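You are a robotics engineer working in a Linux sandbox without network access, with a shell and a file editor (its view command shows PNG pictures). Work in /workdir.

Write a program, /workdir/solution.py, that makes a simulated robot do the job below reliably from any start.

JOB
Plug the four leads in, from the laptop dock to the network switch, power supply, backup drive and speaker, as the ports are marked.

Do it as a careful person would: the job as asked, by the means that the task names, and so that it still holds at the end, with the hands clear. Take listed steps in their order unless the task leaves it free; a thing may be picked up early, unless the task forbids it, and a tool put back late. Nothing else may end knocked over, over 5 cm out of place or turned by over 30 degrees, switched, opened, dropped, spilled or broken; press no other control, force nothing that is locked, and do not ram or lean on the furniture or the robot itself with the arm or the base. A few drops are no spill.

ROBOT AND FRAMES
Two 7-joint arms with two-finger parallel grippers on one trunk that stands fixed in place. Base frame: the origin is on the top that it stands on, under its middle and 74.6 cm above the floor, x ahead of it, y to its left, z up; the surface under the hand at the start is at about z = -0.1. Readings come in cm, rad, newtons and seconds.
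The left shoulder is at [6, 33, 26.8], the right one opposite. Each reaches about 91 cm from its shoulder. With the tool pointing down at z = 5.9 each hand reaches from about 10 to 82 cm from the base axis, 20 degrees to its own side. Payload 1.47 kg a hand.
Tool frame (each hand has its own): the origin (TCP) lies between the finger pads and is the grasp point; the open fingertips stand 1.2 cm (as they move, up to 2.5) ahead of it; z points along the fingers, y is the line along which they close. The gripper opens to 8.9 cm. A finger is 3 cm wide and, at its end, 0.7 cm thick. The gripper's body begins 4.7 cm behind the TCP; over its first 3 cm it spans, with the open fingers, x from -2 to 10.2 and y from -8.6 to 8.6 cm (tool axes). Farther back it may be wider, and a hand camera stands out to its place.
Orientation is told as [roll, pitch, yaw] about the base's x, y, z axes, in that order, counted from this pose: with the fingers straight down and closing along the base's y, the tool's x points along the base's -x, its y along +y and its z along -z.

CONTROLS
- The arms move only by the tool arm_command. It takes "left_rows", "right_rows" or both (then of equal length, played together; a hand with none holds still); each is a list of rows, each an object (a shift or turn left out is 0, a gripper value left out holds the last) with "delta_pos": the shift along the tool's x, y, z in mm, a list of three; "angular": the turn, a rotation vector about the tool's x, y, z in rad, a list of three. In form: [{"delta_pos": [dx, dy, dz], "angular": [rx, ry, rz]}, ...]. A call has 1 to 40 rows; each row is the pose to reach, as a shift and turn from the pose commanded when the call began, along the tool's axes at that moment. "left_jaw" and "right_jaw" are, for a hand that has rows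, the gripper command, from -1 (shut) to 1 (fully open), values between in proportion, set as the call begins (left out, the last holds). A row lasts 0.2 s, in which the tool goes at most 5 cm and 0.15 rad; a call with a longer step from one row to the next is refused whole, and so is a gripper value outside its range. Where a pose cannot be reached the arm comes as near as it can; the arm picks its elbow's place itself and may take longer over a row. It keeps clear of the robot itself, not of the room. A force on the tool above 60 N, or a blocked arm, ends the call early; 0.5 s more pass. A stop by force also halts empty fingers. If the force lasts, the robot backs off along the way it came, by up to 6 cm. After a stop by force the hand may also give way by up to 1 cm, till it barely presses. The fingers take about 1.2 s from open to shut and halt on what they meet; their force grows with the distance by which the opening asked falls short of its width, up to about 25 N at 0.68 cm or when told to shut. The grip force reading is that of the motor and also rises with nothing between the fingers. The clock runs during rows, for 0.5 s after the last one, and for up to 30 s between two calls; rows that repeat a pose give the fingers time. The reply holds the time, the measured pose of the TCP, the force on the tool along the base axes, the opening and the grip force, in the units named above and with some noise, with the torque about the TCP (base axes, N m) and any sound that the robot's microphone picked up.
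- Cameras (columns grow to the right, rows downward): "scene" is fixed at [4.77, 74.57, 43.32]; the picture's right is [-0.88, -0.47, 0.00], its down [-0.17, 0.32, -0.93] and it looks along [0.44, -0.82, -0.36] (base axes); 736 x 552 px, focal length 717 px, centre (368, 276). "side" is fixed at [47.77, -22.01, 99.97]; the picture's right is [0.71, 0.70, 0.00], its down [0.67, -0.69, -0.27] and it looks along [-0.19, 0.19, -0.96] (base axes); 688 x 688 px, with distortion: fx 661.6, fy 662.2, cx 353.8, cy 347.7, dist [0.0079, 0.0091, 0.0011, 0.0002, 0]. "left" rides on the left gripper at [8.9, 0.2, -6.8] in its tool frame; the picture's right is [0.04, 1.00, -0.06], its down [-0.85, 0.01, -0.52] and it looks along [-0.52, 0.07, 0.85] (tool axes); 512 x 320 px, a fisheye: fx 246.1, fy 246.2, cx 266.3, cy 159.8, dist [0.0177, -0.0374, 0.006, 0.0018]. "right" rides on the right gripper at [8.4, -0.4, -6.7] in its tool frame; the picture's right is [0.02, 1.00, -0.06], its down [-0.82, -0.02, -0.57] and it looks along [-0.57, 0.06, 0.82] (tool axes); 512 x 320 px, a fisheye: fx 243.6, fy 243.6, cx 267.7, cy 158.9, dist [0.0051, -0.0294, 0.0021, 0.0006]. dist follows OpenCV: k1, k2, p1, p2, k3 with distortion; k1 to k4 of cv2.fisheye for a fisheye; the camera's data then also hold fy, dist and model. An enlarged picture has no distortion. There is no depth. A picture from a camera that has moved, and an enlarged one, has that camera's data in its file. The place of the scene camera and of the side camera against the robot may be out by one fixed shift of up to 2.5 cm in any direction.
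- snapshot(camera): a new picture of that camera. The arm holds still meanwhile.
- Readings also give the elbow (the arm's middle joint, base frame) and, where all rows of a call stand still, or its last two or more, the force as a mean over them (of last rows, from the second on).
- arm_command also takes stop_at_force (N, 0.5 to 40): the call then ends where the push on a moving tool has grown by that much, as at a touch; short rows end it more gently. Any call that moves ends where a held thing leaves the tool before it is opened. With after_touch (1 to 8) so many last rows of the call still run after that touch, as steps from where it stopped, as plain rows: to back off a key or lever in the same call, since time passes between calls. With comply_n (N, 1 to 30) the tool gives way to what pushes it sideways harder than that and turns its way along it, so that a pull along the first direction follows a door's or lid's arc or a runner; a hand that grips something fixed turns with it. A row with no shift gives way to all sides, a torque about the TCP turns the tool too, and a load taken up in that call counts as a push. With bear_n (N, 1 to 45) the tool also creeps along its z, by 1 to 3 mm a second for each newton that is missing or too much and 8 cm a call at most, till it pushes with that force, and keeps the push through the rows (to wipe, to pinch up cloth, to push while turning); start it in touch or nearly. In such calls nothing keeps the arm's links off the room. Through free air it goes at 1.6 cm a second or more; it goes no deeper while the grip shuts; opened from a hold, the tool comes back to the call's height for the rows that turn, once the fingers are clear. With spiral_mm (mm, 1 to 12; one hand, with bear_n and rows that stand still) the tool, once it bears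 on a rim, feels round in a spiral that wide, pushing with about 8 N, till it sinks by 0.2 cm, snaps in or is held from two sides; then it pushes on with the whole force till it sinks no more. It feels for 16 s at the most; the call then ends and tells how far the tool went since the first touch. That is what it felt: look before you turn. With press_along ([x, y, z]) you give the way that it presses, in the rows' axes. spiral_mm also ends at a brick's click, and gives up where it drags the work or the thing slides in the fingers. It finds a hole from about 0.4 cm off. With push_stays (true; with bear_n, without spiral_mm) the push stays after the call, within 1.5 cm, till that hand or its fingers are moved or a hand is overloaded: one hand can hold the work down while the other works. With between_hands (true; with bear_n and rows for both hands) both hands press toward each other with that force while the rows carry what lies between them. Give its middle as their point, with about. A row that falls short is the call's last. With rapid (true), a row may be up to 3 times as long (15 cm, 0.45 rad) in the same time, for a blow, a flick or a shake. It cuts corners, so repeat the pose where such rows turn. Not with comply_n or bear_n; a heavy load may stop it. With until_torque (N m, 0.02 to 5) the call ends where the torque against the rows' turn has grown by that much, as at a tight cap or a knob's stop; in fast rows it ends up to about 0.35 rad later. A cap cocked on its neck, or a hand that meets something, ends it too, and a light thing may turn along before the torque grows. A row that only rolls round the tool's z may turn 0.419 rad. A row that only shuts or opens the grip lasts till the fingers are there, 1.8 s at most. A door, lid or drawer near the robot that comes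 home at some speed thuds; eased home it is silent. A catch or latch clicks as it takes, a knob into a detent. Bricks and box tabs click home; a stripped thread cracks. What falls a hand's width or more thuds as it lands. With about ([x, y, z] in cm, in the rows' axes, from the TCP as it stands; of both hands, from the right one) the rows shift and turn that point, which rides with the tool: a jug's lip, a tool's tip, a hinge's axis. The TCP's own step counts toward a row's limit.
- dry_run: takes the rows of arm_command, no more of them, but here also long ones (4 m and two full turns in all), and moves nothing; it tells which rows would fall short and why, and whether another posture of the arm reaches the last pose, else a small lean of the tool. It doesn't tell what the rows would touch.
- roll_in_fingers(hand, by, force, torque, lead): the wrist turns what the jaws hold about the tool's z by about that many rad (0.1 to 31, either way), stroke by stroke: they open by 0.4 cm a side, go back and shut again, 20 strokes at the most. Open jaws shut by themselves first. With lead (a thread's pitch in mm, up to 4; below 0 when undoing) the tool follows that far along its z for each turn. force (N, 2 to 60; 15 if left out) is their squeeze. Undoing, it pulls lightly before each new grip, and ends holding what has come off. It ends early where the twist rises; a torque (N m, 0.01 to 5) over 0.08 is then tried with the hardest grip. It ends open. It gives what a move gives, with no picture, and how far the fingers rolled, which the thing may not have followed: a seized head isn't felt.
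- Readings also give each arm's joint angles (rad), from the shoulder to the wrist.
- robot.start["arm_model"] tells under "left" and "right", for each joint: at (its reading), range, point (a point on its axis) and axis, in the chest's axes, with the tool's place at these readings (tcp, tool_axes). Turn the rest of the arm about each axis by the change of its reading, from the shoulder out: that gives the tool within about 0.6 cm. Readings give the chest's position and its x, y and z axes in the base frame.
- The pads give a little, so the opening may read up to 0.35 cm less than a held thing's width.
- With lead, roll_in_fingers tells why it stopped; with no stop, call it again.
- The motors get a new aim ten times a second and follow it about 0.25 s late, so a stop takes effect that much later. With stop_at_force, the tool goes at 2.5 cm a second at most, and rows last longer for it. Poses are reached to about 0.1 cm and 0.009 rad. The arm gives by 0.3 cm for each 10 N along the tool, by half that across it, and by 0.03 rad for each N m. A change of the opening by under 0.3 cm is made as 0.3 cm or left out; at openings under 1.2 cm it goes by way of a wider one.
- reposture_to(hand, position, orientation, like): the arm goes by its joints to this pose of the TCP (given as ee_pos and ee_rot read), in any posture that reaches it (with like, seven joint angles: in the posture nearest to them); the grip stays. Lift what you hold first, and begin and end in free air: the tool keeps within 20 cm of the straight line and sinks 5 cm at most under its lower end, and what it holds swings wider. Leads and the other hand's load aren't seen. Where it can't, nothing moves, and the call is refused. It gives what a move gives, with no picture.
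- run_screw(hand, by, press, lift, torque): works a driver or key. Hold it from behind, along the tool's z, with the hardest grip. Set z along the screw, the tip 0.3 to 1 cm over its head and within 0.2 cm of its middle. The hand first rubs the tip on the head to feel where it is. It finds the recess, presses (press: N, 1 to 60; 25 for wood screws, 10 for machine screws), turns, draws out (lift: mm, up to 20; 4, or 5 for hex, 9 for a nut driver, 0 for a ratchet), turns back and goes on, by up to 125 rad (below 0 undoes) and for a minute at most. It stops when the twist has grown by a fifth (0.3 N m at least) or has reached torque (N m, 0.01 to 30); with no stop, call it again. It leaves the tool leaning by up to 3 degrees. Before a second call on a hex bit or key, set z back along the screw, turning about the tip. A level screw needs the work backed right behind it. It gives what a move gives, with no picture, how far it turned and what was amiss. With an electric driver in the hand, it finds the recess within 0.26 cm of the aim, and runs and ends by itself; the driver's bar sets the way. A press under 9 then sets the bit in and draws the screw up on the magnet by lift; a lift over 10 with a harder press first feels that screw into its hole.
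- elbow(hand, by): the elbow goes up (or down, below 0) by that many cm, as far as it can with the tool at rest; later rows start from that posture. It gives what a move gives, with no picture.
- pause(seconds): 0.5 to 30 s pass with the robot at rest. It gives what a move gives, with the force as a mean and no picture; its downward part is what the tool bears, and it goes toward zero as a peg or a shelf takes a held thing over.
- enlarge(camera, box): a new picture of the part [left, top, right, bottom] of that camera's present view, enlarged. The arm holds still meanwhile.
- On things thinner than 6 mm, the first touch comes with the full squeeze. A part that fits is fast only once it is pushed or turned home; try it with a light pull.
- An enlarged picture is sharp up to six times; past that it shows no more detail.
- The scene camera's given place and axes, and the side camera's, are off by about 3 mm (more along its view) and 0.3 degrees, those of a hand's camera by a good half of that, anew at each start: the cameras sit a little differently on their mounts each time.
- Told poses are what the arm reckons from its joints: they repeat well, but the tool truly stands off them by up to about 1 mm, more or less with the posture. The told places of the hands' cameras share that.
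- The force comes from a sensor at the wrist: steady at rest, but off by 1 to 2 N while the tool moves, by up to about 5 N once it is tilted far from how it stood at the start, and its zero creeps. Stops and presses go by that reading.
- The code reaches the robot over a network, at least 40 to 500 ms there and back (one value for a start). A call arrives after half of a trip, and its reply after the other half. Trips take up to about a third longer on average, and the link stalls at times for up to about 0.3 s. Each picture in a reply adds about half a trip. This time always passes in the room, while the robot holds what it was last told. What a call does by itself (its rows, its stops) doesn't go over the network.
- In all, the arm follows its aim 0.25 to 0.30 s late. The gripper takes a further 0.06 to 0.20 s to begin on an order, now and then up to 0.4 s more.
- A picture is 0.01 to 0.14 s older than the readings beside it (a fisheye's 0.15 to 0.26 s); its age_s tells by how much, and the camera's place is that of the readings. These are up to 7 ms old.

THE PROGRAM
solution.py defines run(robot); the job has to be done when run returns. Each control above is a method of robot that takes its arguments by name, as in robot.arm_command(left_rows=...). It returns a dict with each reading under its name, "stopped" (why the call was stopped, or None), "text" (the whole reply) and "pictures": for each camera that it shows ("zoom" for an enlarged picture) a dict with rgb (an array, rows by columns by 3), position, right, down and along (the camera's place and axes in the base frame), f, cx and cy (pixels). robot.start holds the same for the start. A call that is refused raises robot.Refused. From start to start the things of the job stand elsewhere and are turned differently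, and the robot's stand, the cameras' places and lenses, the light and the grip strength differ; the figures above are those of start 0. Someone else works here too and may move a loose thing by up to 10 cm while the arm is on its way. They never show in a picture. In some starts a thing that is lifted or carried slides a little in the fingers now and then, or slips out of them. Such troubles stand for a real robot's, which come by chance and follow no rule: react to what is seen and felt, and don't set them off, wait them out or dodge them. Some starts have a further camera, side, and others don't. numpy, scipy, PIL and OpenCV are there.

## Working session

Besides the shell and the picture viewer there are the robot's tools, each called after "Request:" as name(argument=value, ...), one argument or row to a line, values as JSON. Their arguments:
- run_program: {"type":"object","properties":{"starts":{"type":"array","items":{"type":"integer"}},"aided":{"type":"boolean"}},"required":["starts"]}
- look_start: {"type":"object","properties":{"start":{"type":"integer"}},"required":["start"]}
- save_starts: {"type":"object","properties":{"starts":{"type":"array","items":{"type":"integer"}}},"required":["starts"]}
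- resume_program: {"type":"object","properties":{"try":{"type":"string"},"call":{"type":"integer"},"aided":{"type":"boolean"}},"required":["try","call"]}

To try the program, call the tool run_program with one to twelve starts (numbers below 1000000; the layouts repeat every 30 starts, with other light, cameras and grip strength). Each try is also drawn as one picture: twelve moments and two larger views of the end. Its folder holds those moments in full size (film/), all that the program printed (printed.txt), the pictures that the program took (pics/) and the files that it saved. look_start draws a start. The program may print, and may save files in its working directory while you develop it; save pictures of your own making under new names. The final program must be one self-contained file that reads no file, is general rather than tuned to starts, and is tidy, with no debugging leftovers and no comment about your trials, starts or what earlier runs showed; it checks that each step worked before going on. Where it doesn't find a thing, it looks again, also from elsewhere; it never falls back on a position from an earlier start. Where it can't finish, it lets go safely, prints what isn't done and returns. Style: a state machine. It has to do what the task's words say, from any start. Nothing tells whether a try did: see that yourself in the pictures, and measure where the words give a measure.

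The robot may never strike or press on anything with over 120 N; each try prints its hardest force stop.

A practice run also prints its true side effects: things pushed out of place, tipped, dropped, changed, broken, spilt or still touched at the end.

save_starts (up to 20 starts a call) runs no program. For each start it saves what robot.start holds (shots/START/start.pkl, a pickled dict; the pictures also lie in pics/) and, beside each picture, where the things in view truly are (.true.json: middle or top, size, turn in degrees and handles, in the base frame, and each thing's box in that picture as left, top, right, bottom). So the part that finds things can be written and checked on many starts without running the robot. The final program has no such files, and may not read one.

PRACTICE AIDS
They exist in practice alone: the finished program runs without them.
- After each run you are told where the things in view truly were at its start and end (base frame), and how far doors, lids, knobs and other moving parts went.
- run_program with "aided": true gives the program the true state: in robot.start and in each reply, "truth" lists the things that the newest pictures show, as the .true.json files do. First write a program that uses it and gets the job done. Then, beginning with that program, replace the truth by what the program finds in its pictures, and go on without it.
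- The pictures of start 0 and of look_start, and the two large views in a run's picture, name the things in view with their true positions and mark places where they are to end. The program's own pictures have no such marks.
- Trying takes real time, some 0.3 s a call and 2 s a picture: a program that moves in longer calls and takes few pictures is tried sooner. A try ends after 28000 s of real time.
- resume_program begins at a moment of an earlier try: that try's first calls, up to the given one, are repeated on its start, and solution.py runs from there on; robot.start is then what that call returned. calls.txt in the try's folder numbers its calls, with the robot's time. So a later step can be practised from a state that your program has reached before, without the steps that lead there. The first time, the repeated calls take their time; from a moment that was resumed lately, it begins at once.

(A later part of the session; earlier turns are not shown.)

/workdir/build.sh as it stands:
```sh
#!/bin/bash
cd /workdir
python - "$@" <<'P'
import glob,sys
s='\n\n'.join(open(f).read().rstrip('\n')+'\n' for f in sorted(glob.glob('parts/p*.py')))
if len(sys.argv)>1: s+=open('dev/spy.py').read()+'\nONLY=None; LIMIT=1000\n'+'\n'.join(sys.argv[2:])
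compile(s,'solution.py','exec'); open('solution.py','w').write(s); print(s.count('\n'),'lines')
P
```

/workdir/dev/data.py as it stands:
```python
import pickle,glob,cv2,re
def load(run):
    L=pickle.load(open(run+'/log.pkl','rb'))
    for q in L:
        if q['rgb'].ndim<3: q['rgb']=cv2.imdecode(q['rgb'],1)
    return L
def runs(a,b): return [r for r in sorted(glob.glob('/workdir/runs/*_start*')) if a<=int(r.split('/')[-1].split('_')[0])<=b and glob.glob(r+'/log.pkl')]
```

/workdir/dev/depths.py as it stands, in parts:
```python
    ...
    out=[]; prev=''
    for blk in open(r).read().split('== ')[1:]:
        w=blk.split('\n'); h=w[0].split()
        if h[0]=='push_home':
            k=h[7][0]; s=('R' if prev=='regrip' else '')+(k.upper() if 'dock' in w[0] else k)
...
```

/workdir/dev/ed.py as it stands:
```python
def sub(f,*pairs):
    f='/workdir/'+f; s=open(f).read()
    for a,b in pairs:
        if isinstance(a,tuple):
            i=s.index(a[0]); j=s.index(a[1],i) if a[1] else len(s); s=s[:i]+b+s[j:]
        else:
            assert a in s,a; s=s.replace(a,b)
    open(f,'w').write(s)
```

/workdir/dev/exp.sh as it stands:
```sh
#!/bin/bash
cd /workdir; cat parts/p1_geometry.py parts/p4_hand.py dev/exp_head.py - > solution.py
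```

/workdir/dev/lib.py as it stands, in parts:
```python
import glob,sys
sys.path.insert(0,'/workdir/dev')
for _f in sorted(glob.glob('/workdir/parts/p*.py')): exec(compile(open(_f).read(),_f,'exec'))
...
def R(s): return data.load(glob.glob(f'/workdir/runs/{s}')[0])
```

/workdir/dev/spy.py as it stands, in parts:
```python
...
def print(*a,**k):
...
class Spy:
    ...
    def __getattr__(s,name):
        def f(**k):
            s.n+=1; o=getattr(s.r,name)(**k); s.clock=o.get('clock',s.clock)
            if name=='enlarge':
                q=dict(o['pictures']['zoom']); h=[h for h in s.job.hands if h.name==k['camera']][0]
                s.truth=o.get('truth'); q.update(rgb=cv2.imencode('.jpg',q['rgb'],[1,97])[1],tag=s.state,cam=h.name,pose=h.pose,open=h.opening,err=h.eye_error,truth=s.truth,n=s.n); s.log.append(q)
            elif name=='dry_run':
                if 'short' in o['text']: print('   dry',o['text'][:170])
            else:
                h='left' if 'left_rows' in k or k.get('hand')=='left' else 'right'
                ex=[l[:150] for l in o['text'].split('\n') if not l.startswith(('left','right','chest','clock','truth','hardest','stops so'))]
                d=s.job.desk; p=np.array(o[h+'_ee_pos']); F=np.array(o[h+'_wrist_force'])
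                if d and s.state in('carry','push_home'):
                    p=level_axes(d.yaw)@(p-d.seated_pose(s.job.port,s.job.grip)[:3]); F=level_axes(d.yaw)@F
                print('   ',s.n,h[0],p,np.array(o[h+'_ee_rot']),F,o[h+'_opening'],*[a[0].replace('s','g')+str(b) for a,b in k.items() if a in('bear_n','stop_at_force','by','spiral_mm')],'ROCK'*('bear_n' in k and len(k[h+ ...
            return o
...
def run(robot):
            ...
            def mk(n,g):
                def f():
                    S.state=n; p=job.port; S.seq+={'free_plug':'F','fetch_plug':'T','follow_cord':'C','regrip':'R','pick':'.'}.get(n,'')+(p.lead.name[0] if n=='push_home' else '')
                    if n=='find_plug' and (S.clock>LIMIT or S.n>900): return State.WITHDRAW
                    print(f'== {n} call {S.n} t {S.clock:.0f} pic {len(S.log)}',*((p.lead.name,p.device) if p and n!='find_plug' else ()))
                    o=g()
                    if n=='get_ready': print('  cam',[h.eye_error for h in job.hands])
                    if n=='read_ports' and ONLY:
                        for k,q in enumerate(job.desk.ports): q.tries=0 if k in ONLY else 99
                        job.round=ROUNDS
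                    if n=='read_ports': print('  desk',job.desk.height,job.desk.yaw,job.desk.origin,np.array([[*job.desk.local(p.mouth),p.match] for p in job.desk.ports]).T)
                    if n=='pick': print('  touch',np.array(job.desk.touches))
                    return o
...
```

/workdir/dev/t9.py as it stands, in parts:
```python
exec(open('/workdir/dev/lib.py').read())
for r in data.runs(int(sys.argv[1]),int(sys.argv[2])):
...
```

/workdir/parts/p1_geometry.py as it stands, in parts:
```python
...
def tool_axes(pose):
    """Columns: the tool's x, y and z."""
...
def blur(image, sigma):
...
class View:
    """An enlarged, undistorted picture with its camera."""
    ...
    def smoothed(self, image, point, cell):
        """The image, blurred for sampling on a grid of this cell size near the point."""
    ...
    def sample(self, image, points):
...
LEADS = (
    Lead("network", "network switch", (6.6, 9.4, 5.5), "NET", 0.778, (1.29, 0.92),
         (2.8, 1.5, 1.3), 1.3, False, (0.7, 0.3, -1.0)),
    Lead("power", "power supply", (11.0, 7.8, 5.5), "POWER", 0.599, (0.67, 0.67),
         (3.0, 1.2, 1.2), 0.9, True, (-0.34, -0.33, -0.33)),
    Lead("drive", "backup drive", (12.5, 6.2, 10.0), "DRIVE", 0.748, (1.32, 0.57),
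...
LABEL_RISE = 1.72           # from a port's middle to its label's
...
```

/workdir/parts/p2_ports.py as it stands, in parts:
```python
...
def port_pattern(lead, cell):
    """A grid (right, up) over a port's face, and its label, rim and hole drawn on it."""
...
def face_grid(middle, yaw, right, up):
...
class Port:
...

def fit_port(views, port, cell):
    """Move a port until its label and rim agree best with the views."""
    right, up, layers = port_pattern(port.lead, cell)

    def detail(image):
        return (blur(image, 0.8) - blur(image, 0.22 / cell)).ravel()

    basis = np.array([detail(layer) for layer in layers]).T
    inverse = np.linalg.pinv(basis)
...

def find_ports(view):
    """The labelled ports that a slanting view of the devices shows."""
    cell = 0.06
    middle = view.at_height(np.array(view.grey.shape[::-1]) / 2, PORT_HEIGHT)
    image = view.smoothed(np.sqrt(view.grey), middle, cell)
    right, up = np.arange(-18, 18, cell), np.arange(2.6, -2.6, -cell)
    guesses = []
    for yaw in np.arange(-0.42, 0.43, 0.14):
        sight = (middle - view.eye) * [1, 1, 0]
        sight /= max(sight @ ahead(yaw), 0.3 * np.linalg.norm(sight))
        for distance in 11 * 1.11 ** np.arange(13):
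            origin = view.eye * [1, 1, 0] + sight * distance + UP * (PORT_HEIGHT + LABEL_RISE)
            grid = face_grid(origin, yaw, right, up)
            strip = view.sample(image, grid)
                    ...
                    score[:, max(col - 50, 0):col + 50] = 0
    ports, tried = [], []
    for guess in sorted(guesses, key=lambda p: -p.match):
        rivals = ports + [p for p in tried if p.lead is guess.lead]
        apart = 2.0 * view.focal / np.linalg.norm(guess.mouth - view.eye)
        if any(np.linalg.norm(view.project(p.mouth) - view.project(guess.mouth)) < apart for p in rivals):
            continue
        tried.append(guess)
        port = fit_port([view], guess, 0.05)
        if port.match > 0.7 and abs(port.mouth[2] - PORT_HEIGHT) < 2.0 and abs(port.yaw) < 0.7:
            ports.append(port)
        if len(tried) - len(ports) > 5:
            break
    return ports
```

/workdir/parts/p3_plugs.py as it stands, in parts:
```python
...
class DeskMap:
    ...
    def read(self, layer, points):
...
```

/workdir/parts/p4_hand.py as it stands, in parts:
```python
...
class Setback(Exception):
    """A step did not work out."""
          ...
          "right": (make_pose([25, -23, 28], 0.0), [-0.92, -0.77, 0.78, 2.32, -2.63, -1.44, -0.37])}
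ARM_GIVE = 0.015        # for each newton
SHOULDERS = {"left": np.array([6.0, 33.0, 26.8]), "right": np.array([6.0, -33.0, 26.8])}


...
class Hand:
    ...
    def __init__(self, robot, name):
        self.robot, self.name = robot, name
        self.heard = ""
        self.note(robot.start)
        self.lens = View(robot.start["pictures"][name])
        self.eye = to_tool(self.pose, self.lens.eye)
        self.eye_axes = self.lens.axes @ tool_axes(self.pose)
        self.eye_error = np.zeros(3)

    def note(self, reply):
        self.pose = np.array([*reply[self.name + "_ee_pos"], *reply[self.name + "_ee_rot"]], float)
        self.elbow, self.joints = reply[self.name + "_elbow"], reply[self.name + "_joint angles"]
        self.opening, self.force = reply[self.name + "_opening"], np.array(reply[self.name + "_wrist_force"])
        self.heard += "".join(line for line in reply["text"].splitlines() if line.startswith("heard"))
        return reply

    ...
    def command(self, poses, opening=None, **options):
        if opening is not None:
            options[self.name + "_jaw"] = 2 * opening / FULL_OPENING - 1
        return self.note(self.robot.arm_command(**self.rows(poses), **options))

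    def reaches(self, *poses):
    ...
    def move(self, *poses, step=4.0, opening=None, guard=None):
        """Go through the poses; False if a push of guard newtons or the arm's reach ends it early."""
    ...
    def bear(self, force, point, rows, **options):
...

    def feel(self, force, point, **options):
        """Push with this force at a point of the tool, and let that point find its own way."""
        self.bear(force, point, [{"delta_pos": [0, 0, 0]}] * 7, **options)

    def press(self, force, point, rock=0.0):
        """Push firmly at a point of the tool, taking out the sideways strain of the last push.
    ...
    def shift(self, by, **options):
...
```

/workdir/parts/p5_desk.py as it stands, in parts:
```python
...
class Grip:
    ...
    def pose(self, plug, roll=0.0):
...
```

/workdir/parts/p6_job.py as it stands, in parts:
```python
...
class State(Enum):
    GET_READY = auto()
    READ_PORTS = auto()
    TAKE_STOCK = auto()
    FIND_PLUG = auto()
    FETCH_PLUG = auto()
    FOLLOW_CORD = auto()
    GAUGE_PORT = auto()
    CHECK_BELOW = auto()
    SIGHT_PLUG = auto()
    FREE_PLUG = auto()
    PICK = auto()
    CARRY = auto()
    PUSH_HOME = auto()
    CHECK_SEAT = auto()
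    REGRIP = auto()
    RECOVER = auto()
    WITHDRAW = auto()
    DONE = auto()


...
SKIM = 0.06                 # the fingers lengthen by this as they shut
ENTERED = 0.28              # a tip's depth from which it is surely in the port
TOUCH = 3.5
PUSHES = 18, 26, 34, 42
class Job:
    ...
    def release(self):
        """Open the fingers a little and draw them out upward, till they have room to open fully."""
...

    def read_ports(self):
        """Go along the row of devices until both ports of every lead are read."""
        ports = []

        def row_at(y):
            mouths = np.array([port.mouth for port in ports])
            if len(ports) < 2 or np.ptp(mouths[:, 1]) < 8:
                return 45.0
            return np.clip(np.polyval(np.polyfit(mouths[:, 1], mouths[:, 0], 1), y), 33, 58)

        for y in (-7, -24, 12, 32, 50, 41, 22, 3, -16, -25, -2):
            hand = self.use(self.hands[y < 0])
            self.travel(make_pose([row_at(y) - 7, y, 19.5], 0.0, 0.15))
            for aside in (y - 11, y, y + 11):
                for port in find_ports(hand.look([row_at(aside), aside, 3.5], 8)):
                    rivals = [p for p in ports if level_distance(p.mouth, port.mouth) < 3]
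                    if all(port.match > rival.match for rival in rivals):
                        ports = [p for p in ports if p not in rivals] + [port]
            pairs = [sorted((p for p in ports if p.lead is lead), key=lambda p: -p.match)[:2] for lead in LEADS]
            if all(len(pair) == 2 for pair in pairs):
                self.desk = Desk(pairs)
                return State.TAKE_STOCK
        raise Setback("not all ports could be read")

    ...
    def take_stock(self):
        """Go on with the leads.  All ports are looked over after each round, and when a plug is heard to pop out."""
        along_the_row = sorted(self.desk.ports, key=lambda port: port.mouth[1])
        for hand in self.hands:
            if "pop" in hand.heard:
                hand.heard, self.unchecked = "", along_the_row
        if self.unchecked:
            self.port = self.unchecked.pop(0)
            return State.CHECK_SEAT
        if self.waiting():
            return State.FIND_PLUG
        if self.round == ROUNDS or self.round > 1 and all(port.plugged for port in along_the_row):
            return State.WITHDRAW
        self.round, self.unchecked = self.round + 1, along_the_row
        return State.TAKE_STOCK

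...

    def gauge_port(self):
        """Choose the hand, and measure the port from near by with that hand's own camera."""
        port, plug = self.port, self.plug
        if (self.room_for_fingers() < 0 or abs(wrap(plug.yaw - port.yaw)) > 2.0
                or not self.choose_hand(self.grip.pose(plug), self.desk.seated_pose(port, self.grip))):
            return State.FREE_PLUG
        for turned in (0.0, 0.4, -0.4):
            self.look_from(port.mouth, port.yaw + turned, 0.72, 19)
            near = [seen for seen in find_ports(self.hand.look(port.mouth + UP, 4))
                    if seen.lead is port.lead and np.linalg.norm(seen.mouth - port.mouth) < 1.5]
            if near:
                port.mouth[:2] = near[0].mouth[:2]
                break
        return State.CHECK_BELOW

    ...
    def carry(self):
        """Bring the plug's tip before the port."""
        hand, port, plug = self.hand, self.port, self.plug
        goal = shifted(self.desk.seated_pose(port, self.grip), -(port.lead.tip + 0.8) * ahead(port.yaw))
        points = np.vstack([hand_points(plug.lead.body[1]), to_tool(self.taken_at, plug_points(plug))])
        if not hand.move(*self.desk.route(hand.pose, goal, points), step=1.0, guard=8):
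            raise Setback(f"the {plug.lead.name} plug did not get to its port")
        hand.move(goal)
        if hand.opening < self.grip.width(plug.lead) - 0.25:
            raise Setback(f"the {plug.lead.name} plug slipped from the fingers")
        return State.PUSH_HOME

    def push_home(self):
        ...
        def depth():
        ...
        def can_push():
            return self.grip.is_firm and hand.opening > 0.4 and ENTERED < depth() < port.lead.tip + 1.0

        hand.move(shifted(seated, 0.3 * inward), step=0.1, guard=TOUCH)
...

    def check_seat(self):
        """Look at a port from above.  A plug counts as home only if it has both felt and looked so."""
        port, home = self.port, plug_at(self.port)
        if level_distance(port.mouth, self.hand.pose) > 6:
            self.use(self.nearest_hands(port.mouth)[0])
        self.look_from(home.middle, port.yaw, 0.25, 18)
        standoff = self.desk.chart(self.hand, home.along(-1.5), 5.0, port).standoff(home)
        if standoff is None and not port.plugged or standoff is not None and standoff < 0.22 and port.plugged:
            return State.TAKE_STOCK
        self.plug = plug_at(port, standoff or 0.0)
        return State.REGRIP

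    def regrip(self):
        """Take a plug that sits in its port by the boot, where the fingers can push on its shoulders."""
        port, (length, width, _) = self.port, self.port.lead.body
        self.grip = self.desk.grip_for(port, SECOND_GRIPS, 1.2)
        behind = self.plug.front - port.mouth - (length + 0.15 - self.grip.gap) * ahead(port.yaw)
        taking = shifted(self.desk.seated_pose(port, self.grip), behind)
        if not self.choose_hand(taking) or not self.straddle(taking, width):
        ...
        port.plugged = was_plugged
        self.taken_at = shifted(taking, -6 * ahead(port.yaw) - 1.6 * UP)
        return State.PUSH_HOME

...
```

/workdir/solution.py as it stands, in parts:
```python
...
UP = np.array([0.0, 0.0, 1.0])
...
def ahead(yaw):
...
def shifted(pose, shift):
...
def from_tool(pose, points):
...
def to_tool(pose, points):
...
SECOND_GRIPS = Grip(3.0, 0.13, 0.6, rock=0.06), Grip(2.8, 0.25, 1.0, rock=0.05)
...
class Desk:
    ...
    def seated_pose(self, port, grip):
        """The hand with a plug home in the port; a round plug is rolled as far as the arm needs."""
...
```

```bash
cd /workdir && cp parts/p2_ports.py /tmp/p2_old.py && cat > /tmp/e.py <<'E'
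import sys; sys.path.insert(0,'/workdir/dev')
from ed import sub
s=open('parts/p2_ports.py').read()
a=s.index('def fit_port('); b=s.index('def find_ports(')
s=s[:a]+'''def without_leads(view):
    """The view's brightness, with the coloured leads painted out, for one may hang before a label."""
    logs = np.log(blur(view.rgb, 2.0) + 12)
    hues = np.float32([lead.hue for lead in LEADS if not lead.is_black])
    coloured = ((logs - np.median(logs[::8, ::8], (0, 1))) @ hues.T).max(2) > 0.6
    return cv2.inpaint(np.sqrt(view.grey), cv2.dilate(np.uint8(coloured), None, iterations=3), 2, cv2.INPAINT_NS)


def fit_port(view, brightness, port):
    """Move a port until its label and rim agree best with the view."""
    cell = 0.05
    right, up, layers = port_pattern(port.lead, cell)
    image = view.smoothed(brightness, port.mouth, cell)

    def detail(layer):
        return (blur(layer, 0.8) - blur(layer, 0.22 / cell)).ravel()

    basis = np.array([detail(layer) for layer in layers]).T
    inverse = np.linalg.pinv(basis)

    def seen_and_drawn(pose):
        seen = detail(view.sample(image, face_grid(pose[:3], pose[3], right, up)))
        seen /= np.linalg.norm(seen) + 1e-6
        return seen, basis @ (inverse @ seen)

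    def misfit(pose):
        return np.subtract(*seen_and_drawn(pose))

    def slopes(pose):
        steps = np.eye(4) * cell / 3
        return np.array([misfit(pose + s) - misfit(pose - s) for s in steps]).T * 1.5 / cell

    best = least_squares(misfit, [*port.mouth, port.yaw], slopes, ftol=1e-4, max_nfev=25).x
    seen, drawn = seen_and_drawn(best)
    is_label = np.repeat(up > LABEL_RISE / 2, len(right))
    match = min(np.nan_to_num(np.corrcoef(seen[part], drawn[part])[0, 1]) for part in (is_label, ~is_label))
    return Port(port.lead, best[:3], best[3], float(match))


'''+s[b:]
open('parts/p2_ports.py','w').write(s)
sub('parts/p2_ports.py',
("    image = view.smoothed(np.sqrt(view.grey), middle, cell)\n","    brightness = without_leads(view)\n    image = view.smoothed(brightness, middle, cell)\n"),
("fit_port([view], guess, 0.05)","fit_port(view, brightness, guess)"))
sub('parts/p4_hand.py',
("""        self.note(self.robot.arm_command(
            **{self.name""","""        return self.note(self.robot.arm_command(
            **{self.name"""),
('''    def feel(self, force, point, **options):
        """Push with this force at a point of the tool, and let that point find its own way."""
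        self.bear(force, point, [{"delta_pos": [0, 0, 0]}] * 7, **options)
''','''    def ease_in(self, force, point):
        """Push with this force at a point of the tool, and let that point find its own way."""
        self.bear(force, point, STILL_ROWS, comply_n=2)

    def feel_for_hole(self, force, point):
        """Feel round with this point of the tool; True if it ends in a hole."""
        reply = self.bear(force, point, STILL_ROWS, comply_n=30, spiral_mm=4)
        return "it sank and bears again" in reply["text"]
'''),
("ARM_GIVE = 0.015        # for each newton\n","ARM_GIVE = 0.015        # for each newton\nSTILL_ROWS = [{\"delta_pos\": [0, 0, 0]}] * 7\n"))
sub('parts/p6_job.py',
("ENTERED = 0.28 ","ENTERED = 0.55 "),
("""            return self.grip.is_firm and hand.opening > 0.4 and ENTERED < depth() < port.lead.tip + 1.0
""","""            return self.grip.is_firm and hand.opening > 0.4 and depth() < port.lead.tip + 1.0
"""))
E
python /tmp/e.py; grep -n "def push_home" parts/p6_job.py
cat > /tmp/t.py <<'E'
exec(open('/workdir/dev/lib.py').read())
new=find_ports
g=dict(globals()); exec(open('/tmp/p2_old.py').read(),g); old=g['find_ports']
for r in sys.argv[1:]:
    L=R(r.replace('_','_start')); d=[]; t=[0,0]; cov=[]
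    for k,q in enumerate(L):
        if q['tag'] in('read_ports','gauge_port') and k<90:
            v=View(q,tool_axes(q['pose'])@q['err'])
            t0=time.process_time(); A=old(v); t1=time.process_time(); B=new(v); t[0]+=t1-t0; t[1]+=time.process_time()-t1
            for p in B:
                m=[a for a in A if np.linalg.norm(a.mouth-p.mouth)<1]
                if m: d.append([np.linalg.norm(m[0].mouth-p.mouth),p.match-m[0].match])
                else: print(r,k,'gained',p.lead.name,p.mouth.round(1),round(p.match,2))
            for a in A:
                if not [p for p in B if np.linalg.norm(a.mouth-p.mouth)<1]: print(r,k,'LOST',a.lead.name,a.mouth.round(1),round(a.match,2))
    d=np.array(d); print(r,len(d),'shift',d[:,0].max().round(2),'dm',d[:,1].min().round(2),d[:,1].max().round(2),np.array(t))
E
(python /tmp/t.py 031_172 031_120 031_121 031_125 028_93 028_94 028_98 028_101 > /tmp/a.txt 2>&1 &  python /tmp/t.py 031_132 031_126 029_97 029_99 029_103 029_105 029_111 028_104 028_112 > /tmp/b.txt 2>&1; wait); cat /tmp/a.txt /tmp/b.txt
```

```text
424:    def push_home(self):
031_172 6 gained network [48.8  1.5  3. ] 0.73
031_172 10 gained network [48.8  1.6  3.1] 0.92
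031_172 26 gained network [48.7  1.6  3.1] 0.81
031_172 30 gained network [48.8  1.3  3.1] 0.82
031_172 41 shift 0.0 dm -0.0 0.0 [20.7  21.48]
031_120 4 LOST sound [ 55.8 -31.1   2.9] 0.78
031_120 27 shift 0.0 dm 0.0 0.0 [12.35 12.56]
031_121 24 shift 0.0 dm 0.0 0.0 [10.37 10.65]
031_125 4 LOST sound [ 48.6 -29.2   2.5] 0.87
031_125 7 LOST sound [ 48.6 -29.3   2.5] 0.93
031_125 8 LOST sound [ 48.6 -29.3   2.5] 0.94
031_125 63 LOST sound [ 48.6 -29.3   2.4] 0.98
031_125 27 shift 0.01 dm -0.01 0.0 [12.95 13.49]
028_93 27 shift 0.03 dm -0.01 0.0 [12.79 13.18]
028_94 27 shift 0.0 dm 0.0 0.0 [11.4  11.87]
028_98 28 shift 0.0 dm 0.0 0.0 [13.78 14.13]
028_101 25 shift 0.0 dm 0.0 0.0 [10.8  10.98]
031_132 5 LOST sound [ 49.5 -13.2   2.9] 0.95
031_132 27 shift 0.04 dm -0.11 0.0 [13.89 14.2 ]
031_126 27 shift 0.0 dm 0.0 0.0 [11.22 11.49]
029_97 28 shift 0.02 dm -0.02 0.0 [13.05 13.45]
029_99 26 shift 0.0 dm 0.0 0.0 [11.72 12.12]
029_103 8 LOST sound [ 45.3 -30.7   2.7] 0.81
029_103 26 shift 0.01 dm 0.0 0.0 [11.34 11.73]
029_105 25 shift 0.03 dm -0.07 0.0 [11.91 12.11]
029_111 27 shift 0.0 dm 0.0 0.0 [12.59 12.86]
028_104 27 shift 0.0 dm 0.0 0.0 [12.77 13.06]
028_112 6 gained network [48.8  1.5  3. ] 0.81
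028_112 10 gained network [48.8  1.7  3.1] 0.91
028_112 26 shift 0.06 dm 0.0 0.02 [12.99 13.47]
```

```bash
cd /workdir && cat > /tmp/e.py <<'E'
import sys; sys.path.insert(0,'/workdir/dev')
from ed import sub
sub('parts/p2_ports.py',
("""    logs = np.log(blur(view.rgb, 2.0) + 12)
    hues = np.float32([lead.hue for lead in LEADS if not lead.is_black])
    coloured = ((logs - np.median(logs[::8, ::8], (0, 1))) @ hues.T).max(2) > 0.6
    return cv2.inpaint(np.sqrt(view.grey), cv2.dilate(np.uint8(coloured), None, iterations=3), 2, cv2.INPAINT_NS)
""","""    tints = np.log(blur(view.rgb, 2.0) + 12) @ np.float32([lead.hue for lead in LEADS if not lead.is_black]).T
    cords = (cv2.morphologyEx(tints, cv2.MORPH_TOPHAT, np.ones((61, 61))) > 0.5) & (tints > 0.65)
    return cv2.inpaint(np.sqrt(view.grey), cv2.dilate(np.uint8(cords.any(2)), np.ones((7, 7))), 2, cv2.INPAINT_NS)
"""),("with the coloured leads painted out","with the coloured cords painted out"))
s=open('parts/p2_ports.py').read().replace('without_leads','without_cords'); open('parts/p2_ports.py','w').write(s)
s=open('parts/p6_job.py').read()
a=s.index('    def push_home(self):'); b=s.index('    def check_seat(')
s=s[:a]+'''    def tip(self):
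        """The tip of the held plug, in the tool's frame."""
        port = self.port
        return to_tool(self.desk.seated_pose(port, self.grip), port.mouth + port.lead.tip * ahead(port.yaw))

    def depth(self):
        return (from_tool(self.hand.pose, self.tip()) - self.port.mouth) @ ahead(self.port.yaw)

    def back_out(self, why):
        port = self.port
        outside = shifted(self.desk.seated_pose(port, self.grip), -(port.lead.tip + 1.0) * ahead(port.yaw))
        self.hand.move(outside, step=0.2, guard=35)
        raise Setback(f"the {port.lead.name} plug {why}")

    def enter_port(self):
        """Feel the tip into the port."""
        hand, inward, tip = self.hand, ahead(self.port.yaw), self.tip()
        hand.heard.discard("snap")
        hand.move(shifted(self.desk.seated_pose(self.port, self.grip), 0.3 * inward), step=0.1, guard=TOUCH)
        hand.ease_in(GENTLE_PUSH * inward, tip)
        found = "snap" in hand.heard or self.depth() > ENTERED or hand.feel_for_hole(GENTLE_PUSH * inward, tip)
        if not found and self.depth() < ENTERED:
            self.back_out("did not find its port")
        return State.PUSH_HOME

    def push_home(self):
        """Push ever harder until the plug snaps in.  Rocking it frees a plug that is held askew."""
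        hand, port, grip = self.hand, self.port, self.grip
        inward, tip = ahead(port.yaw), self.tip()

        def can_push():
            return grip.is_firm and hand.opening > 0.4 and self.depth() < port.lead.tip + 1.0

        if not grip.is_firm and "snap" not in hand.heard and self.depth() < port.lead.tip - 0.7:
            hand.press(GENTLE_PUSH * inward, tip, rock=grip.rock)
        for force in PUSHES:
            if not can_push():
                break
            hand.press(force * inward, tip)
            if force > PUSHES[0] and can_push() and "snap" not in hand.heard and not port.plugged:
                hand.press((force - 8) * inward, tip, rock=grip.rock)
            if "snap" in hand.heard or port.plugged and force > port.push:
                port.push = force
                break
        hand.shift(0.6 * inward, step=0.06, guard=TOUCH)        # the last bit; after its stop the arm eases off
        port.plugged |= "snap" in hand.heard
        if grip in SECOND_GRIPS and not port.plugged:
            self.back_out("did not go home")
        self.release()
        return State.TAKE_STOCK if grip in SECOND_GRIPS else State.CHECK_SEAT

'''+s[b:]
s=s.replace("    PUSH_HOME = auto()","    ENTER_PORT = auto()\n    PUSH_HOME = auto()")
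s=s.replace("""plug slipped from the fingers")
        return State.PUSH_HOME""","""plug slipped from the fingers")
        return State.ENTER_PORT""").replace("""1.6 * UP)
        return State.PUSH_HOME""","""1.6 * UP)
        return State.ENTER_PORT""")
s=s.replace("""                hand.heard, self.unchecked = "", along_the_row
""","""                hand.heard.clear()
                self.unchecked = along_the_row
""")
open('parts/p6_job.py','w').write(s)
sub('parts/p4_hand.py',('self.heard = ""\n','self.heard = set()\n'),
("""        self.heard += "".join(line for line in reply["text"].splitlines() if line.startswith("heard"))
""","""        sounds = " ".join(line for line in reply["text"].splitlines() if line.startswith("heard"))
        self.heard |= {sound for sound in ("snap", "pop") if sound in sounds}
"""))
s=open('dev/spy.py').read().replace("in('carry','push_home')","in('carry','enter_port','push_home')").replace("if n=='push_home' else","if n=='enter_port' else"); open('dev/spy.py','w').write(s)
s=open('dev/depths.py').read().replace("open(r).read().split","re.sub(r'== push_home.*\\n','',open(r).read()).split").replace("h[0]=='push_home'","h[0]=='enter_port'"); open('dev/depths.py','w').write(s)
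E
python /tmp/e.py; ./build.sh dev "LIMIT=1300"; grep -c ENTER_PORT solution.py
(python /tmp/t.py 031_172 031_120 031_125 028_93 028_101 > /tmp/a.txt 2>&1 &  python /tmp/t.py 031_132 029_103 029_105 029_111 028_112 > /tmp/b.txt 2>&1; wait); cat /tmp/a.txt /tmp/b.txt
```

```text
1533 lines
3
031_172 6 gained network [48.8  1.5  3. ] 0.73
031_172 10 gained network [48.8  1.6  3.1] 0.92
031_172 26 gained network [48.7  1.6  3.1] 0.8
031_172 30 gained network [48.8  1.3  3. ] 0.81
031_172 41 shift 0.02 dm -0.0 0.0 [20.95 21.82]
031_120 28 shift 0.0 dm 0.0 0.0 [12.51 12.84]
031_125 4 LOST sound [ 48.6 -29.2   2.5] 0.87
031_125 7 LOST sound [ 48.6 -29.3   2.5] 0.93
031_125 8 LOST sound [ 48.6 -29.3   2.5] 0.94
031_125 63 LOST sound [ 48.6 -29.3   2.4] 0.98
031_125 27 shift 0.0 dm -0.0 0.0 [12.98 13.42]
028_93 27 shift 0.0 dm -0.0 0.0 [13.16 13.55]
028_101 25 shift 0.0 dm 0.0 0.0 [11.36 11.63]
031_132 28 shift 0.01 dm -0.0 0.0 [14.13 14.48]
029_103 27 shift 0.0 dm 0.0 0.0 [11.7  11.98]
029_105 25 shift 0.01 dm 0.0 0.0 [11.9  12.17]
029_111 27 shift 0.0 dm 0.0 0.0 [13.02 13.3 ]
028_112 6 gained network [48.8  1.5  3. ] 0.78
028_112 10 gained network [48.8  1.7  3.1] 0.91
028_112 26 shift 0.08 dm 0.0 0.02 [13.35 13.95]
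```

```bash
cd /workdir && cat > /tmp/e.py <<'E'
import sys; sys.path.insert(0,'/workdir/dev')
from ed import sub
sub('parts/p2_ports.py',
("""    cords = (cv2.morphologyEx(tints, cv2.MORPH_TOPHAT, np.ones((61, 61))) > 0.5) & (tints > 0.65)
""","""    around = cv2.resize(ndimage.median_filter(tints[::10, ::10], (11, 11, 1)), tints.shape[1::-1])
    cords = tints > np.maximum(around, 0.15) + 0.55
"""))
E
python /tmp/e.py; ./build.sh dev "LIMIT=1300"
(python /tmp/t.py 031_172 031_120 031_121 031_125 028_93 028_94 028_98 028_101 027_62 027_70 > /tmp/a.txt 2>&1 &  python /tmp/t.py 031_132 031_126 029_97 029_99 029_103 029_105 029_111 028_104 028_112 027_77 027_88 > /tmp/b.txt 2>&1; wait); cat /tmp/a.txt /tmp/b.txt | cut -c1-52
```

```text
1534 lines
031_172 6 gained network [48.8  1.5  3. ] 0.77
031_172 10 gained network [48.9  1.6  3.1] 0.92
031_172 26 gained network [48.8  1.5  3.1] 0.8
031_172 30 gained network [48.8  1.4  3. ] 0.8
031_172 35 gained network [48.8  1.5  3.1] 0.72
031_172 41 shift 0.0 dm -0.0 0.0 [20.74 22.06]
031_120 28 shift 0.0 dm 0.0 0.0 [12.51 12.94]
031_121 24 shift 0.0 dm 0.0 0.0 [10.34 10.63]
031_125 31 shift 0.0 dm 0.0 0.0 [12.98 13.38]
028_93 27 shift 0.0 dm 0.0 0.0 [13.36 13.81]
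028_94 27 shift 0.0 dm 0.0 0.0 [11.92 12.31]
028_98 28 shift 0.0 dm 0.0 0.0 [14.21 14.73]
028_101 25 shift 0.0 dm 0.0 0.0 [11.08 11.42]
027_62 27 shift 0.0 dm 0.0 0.0 [11.97 12.38]
027_70 25 shift 0.0 dm 0.0 0.0 [10.75 11.12]
031_132 28 shift 0.0 dm 0.0 0.0 [13.75 14.26]
031_126 27 shift 0.0 dm 0.0 0.0 [10.99 11.39]
029_97 28 shift 0.0 dm 0.0 0.0 [13.06 13.66]
029_99 26 shift 0.0 dm 0.0 0.0 [11.94 12.32]
029_103 27 shift 0.0 dm 0.0 0.0 [11.18 11.6 ]
029_105 25 shift 0.0 dm 0.0 0.0 [11.81 12.14]
029_111 27 shift 0.0 dm 0.0 0.0 [12.6  12.93]
028_104 27 shift 0.0 dm 0.0 0.0 [12.67 13.12]
028_112 6 gained network [48.8  1.5  3. ] 0.77
028_112 10 gained network [48.8  1.7  3.1] 0.91
028_112 26 shift 0.06 dm 0.0 0.02 [13.23 13.76]
027_77 22 shift 0.0 dm 0.0 0.0 [ 9.97 10.25]
027_88 26 shift 0.0 dm 0.0 0.0 [11.68 12.15]
```

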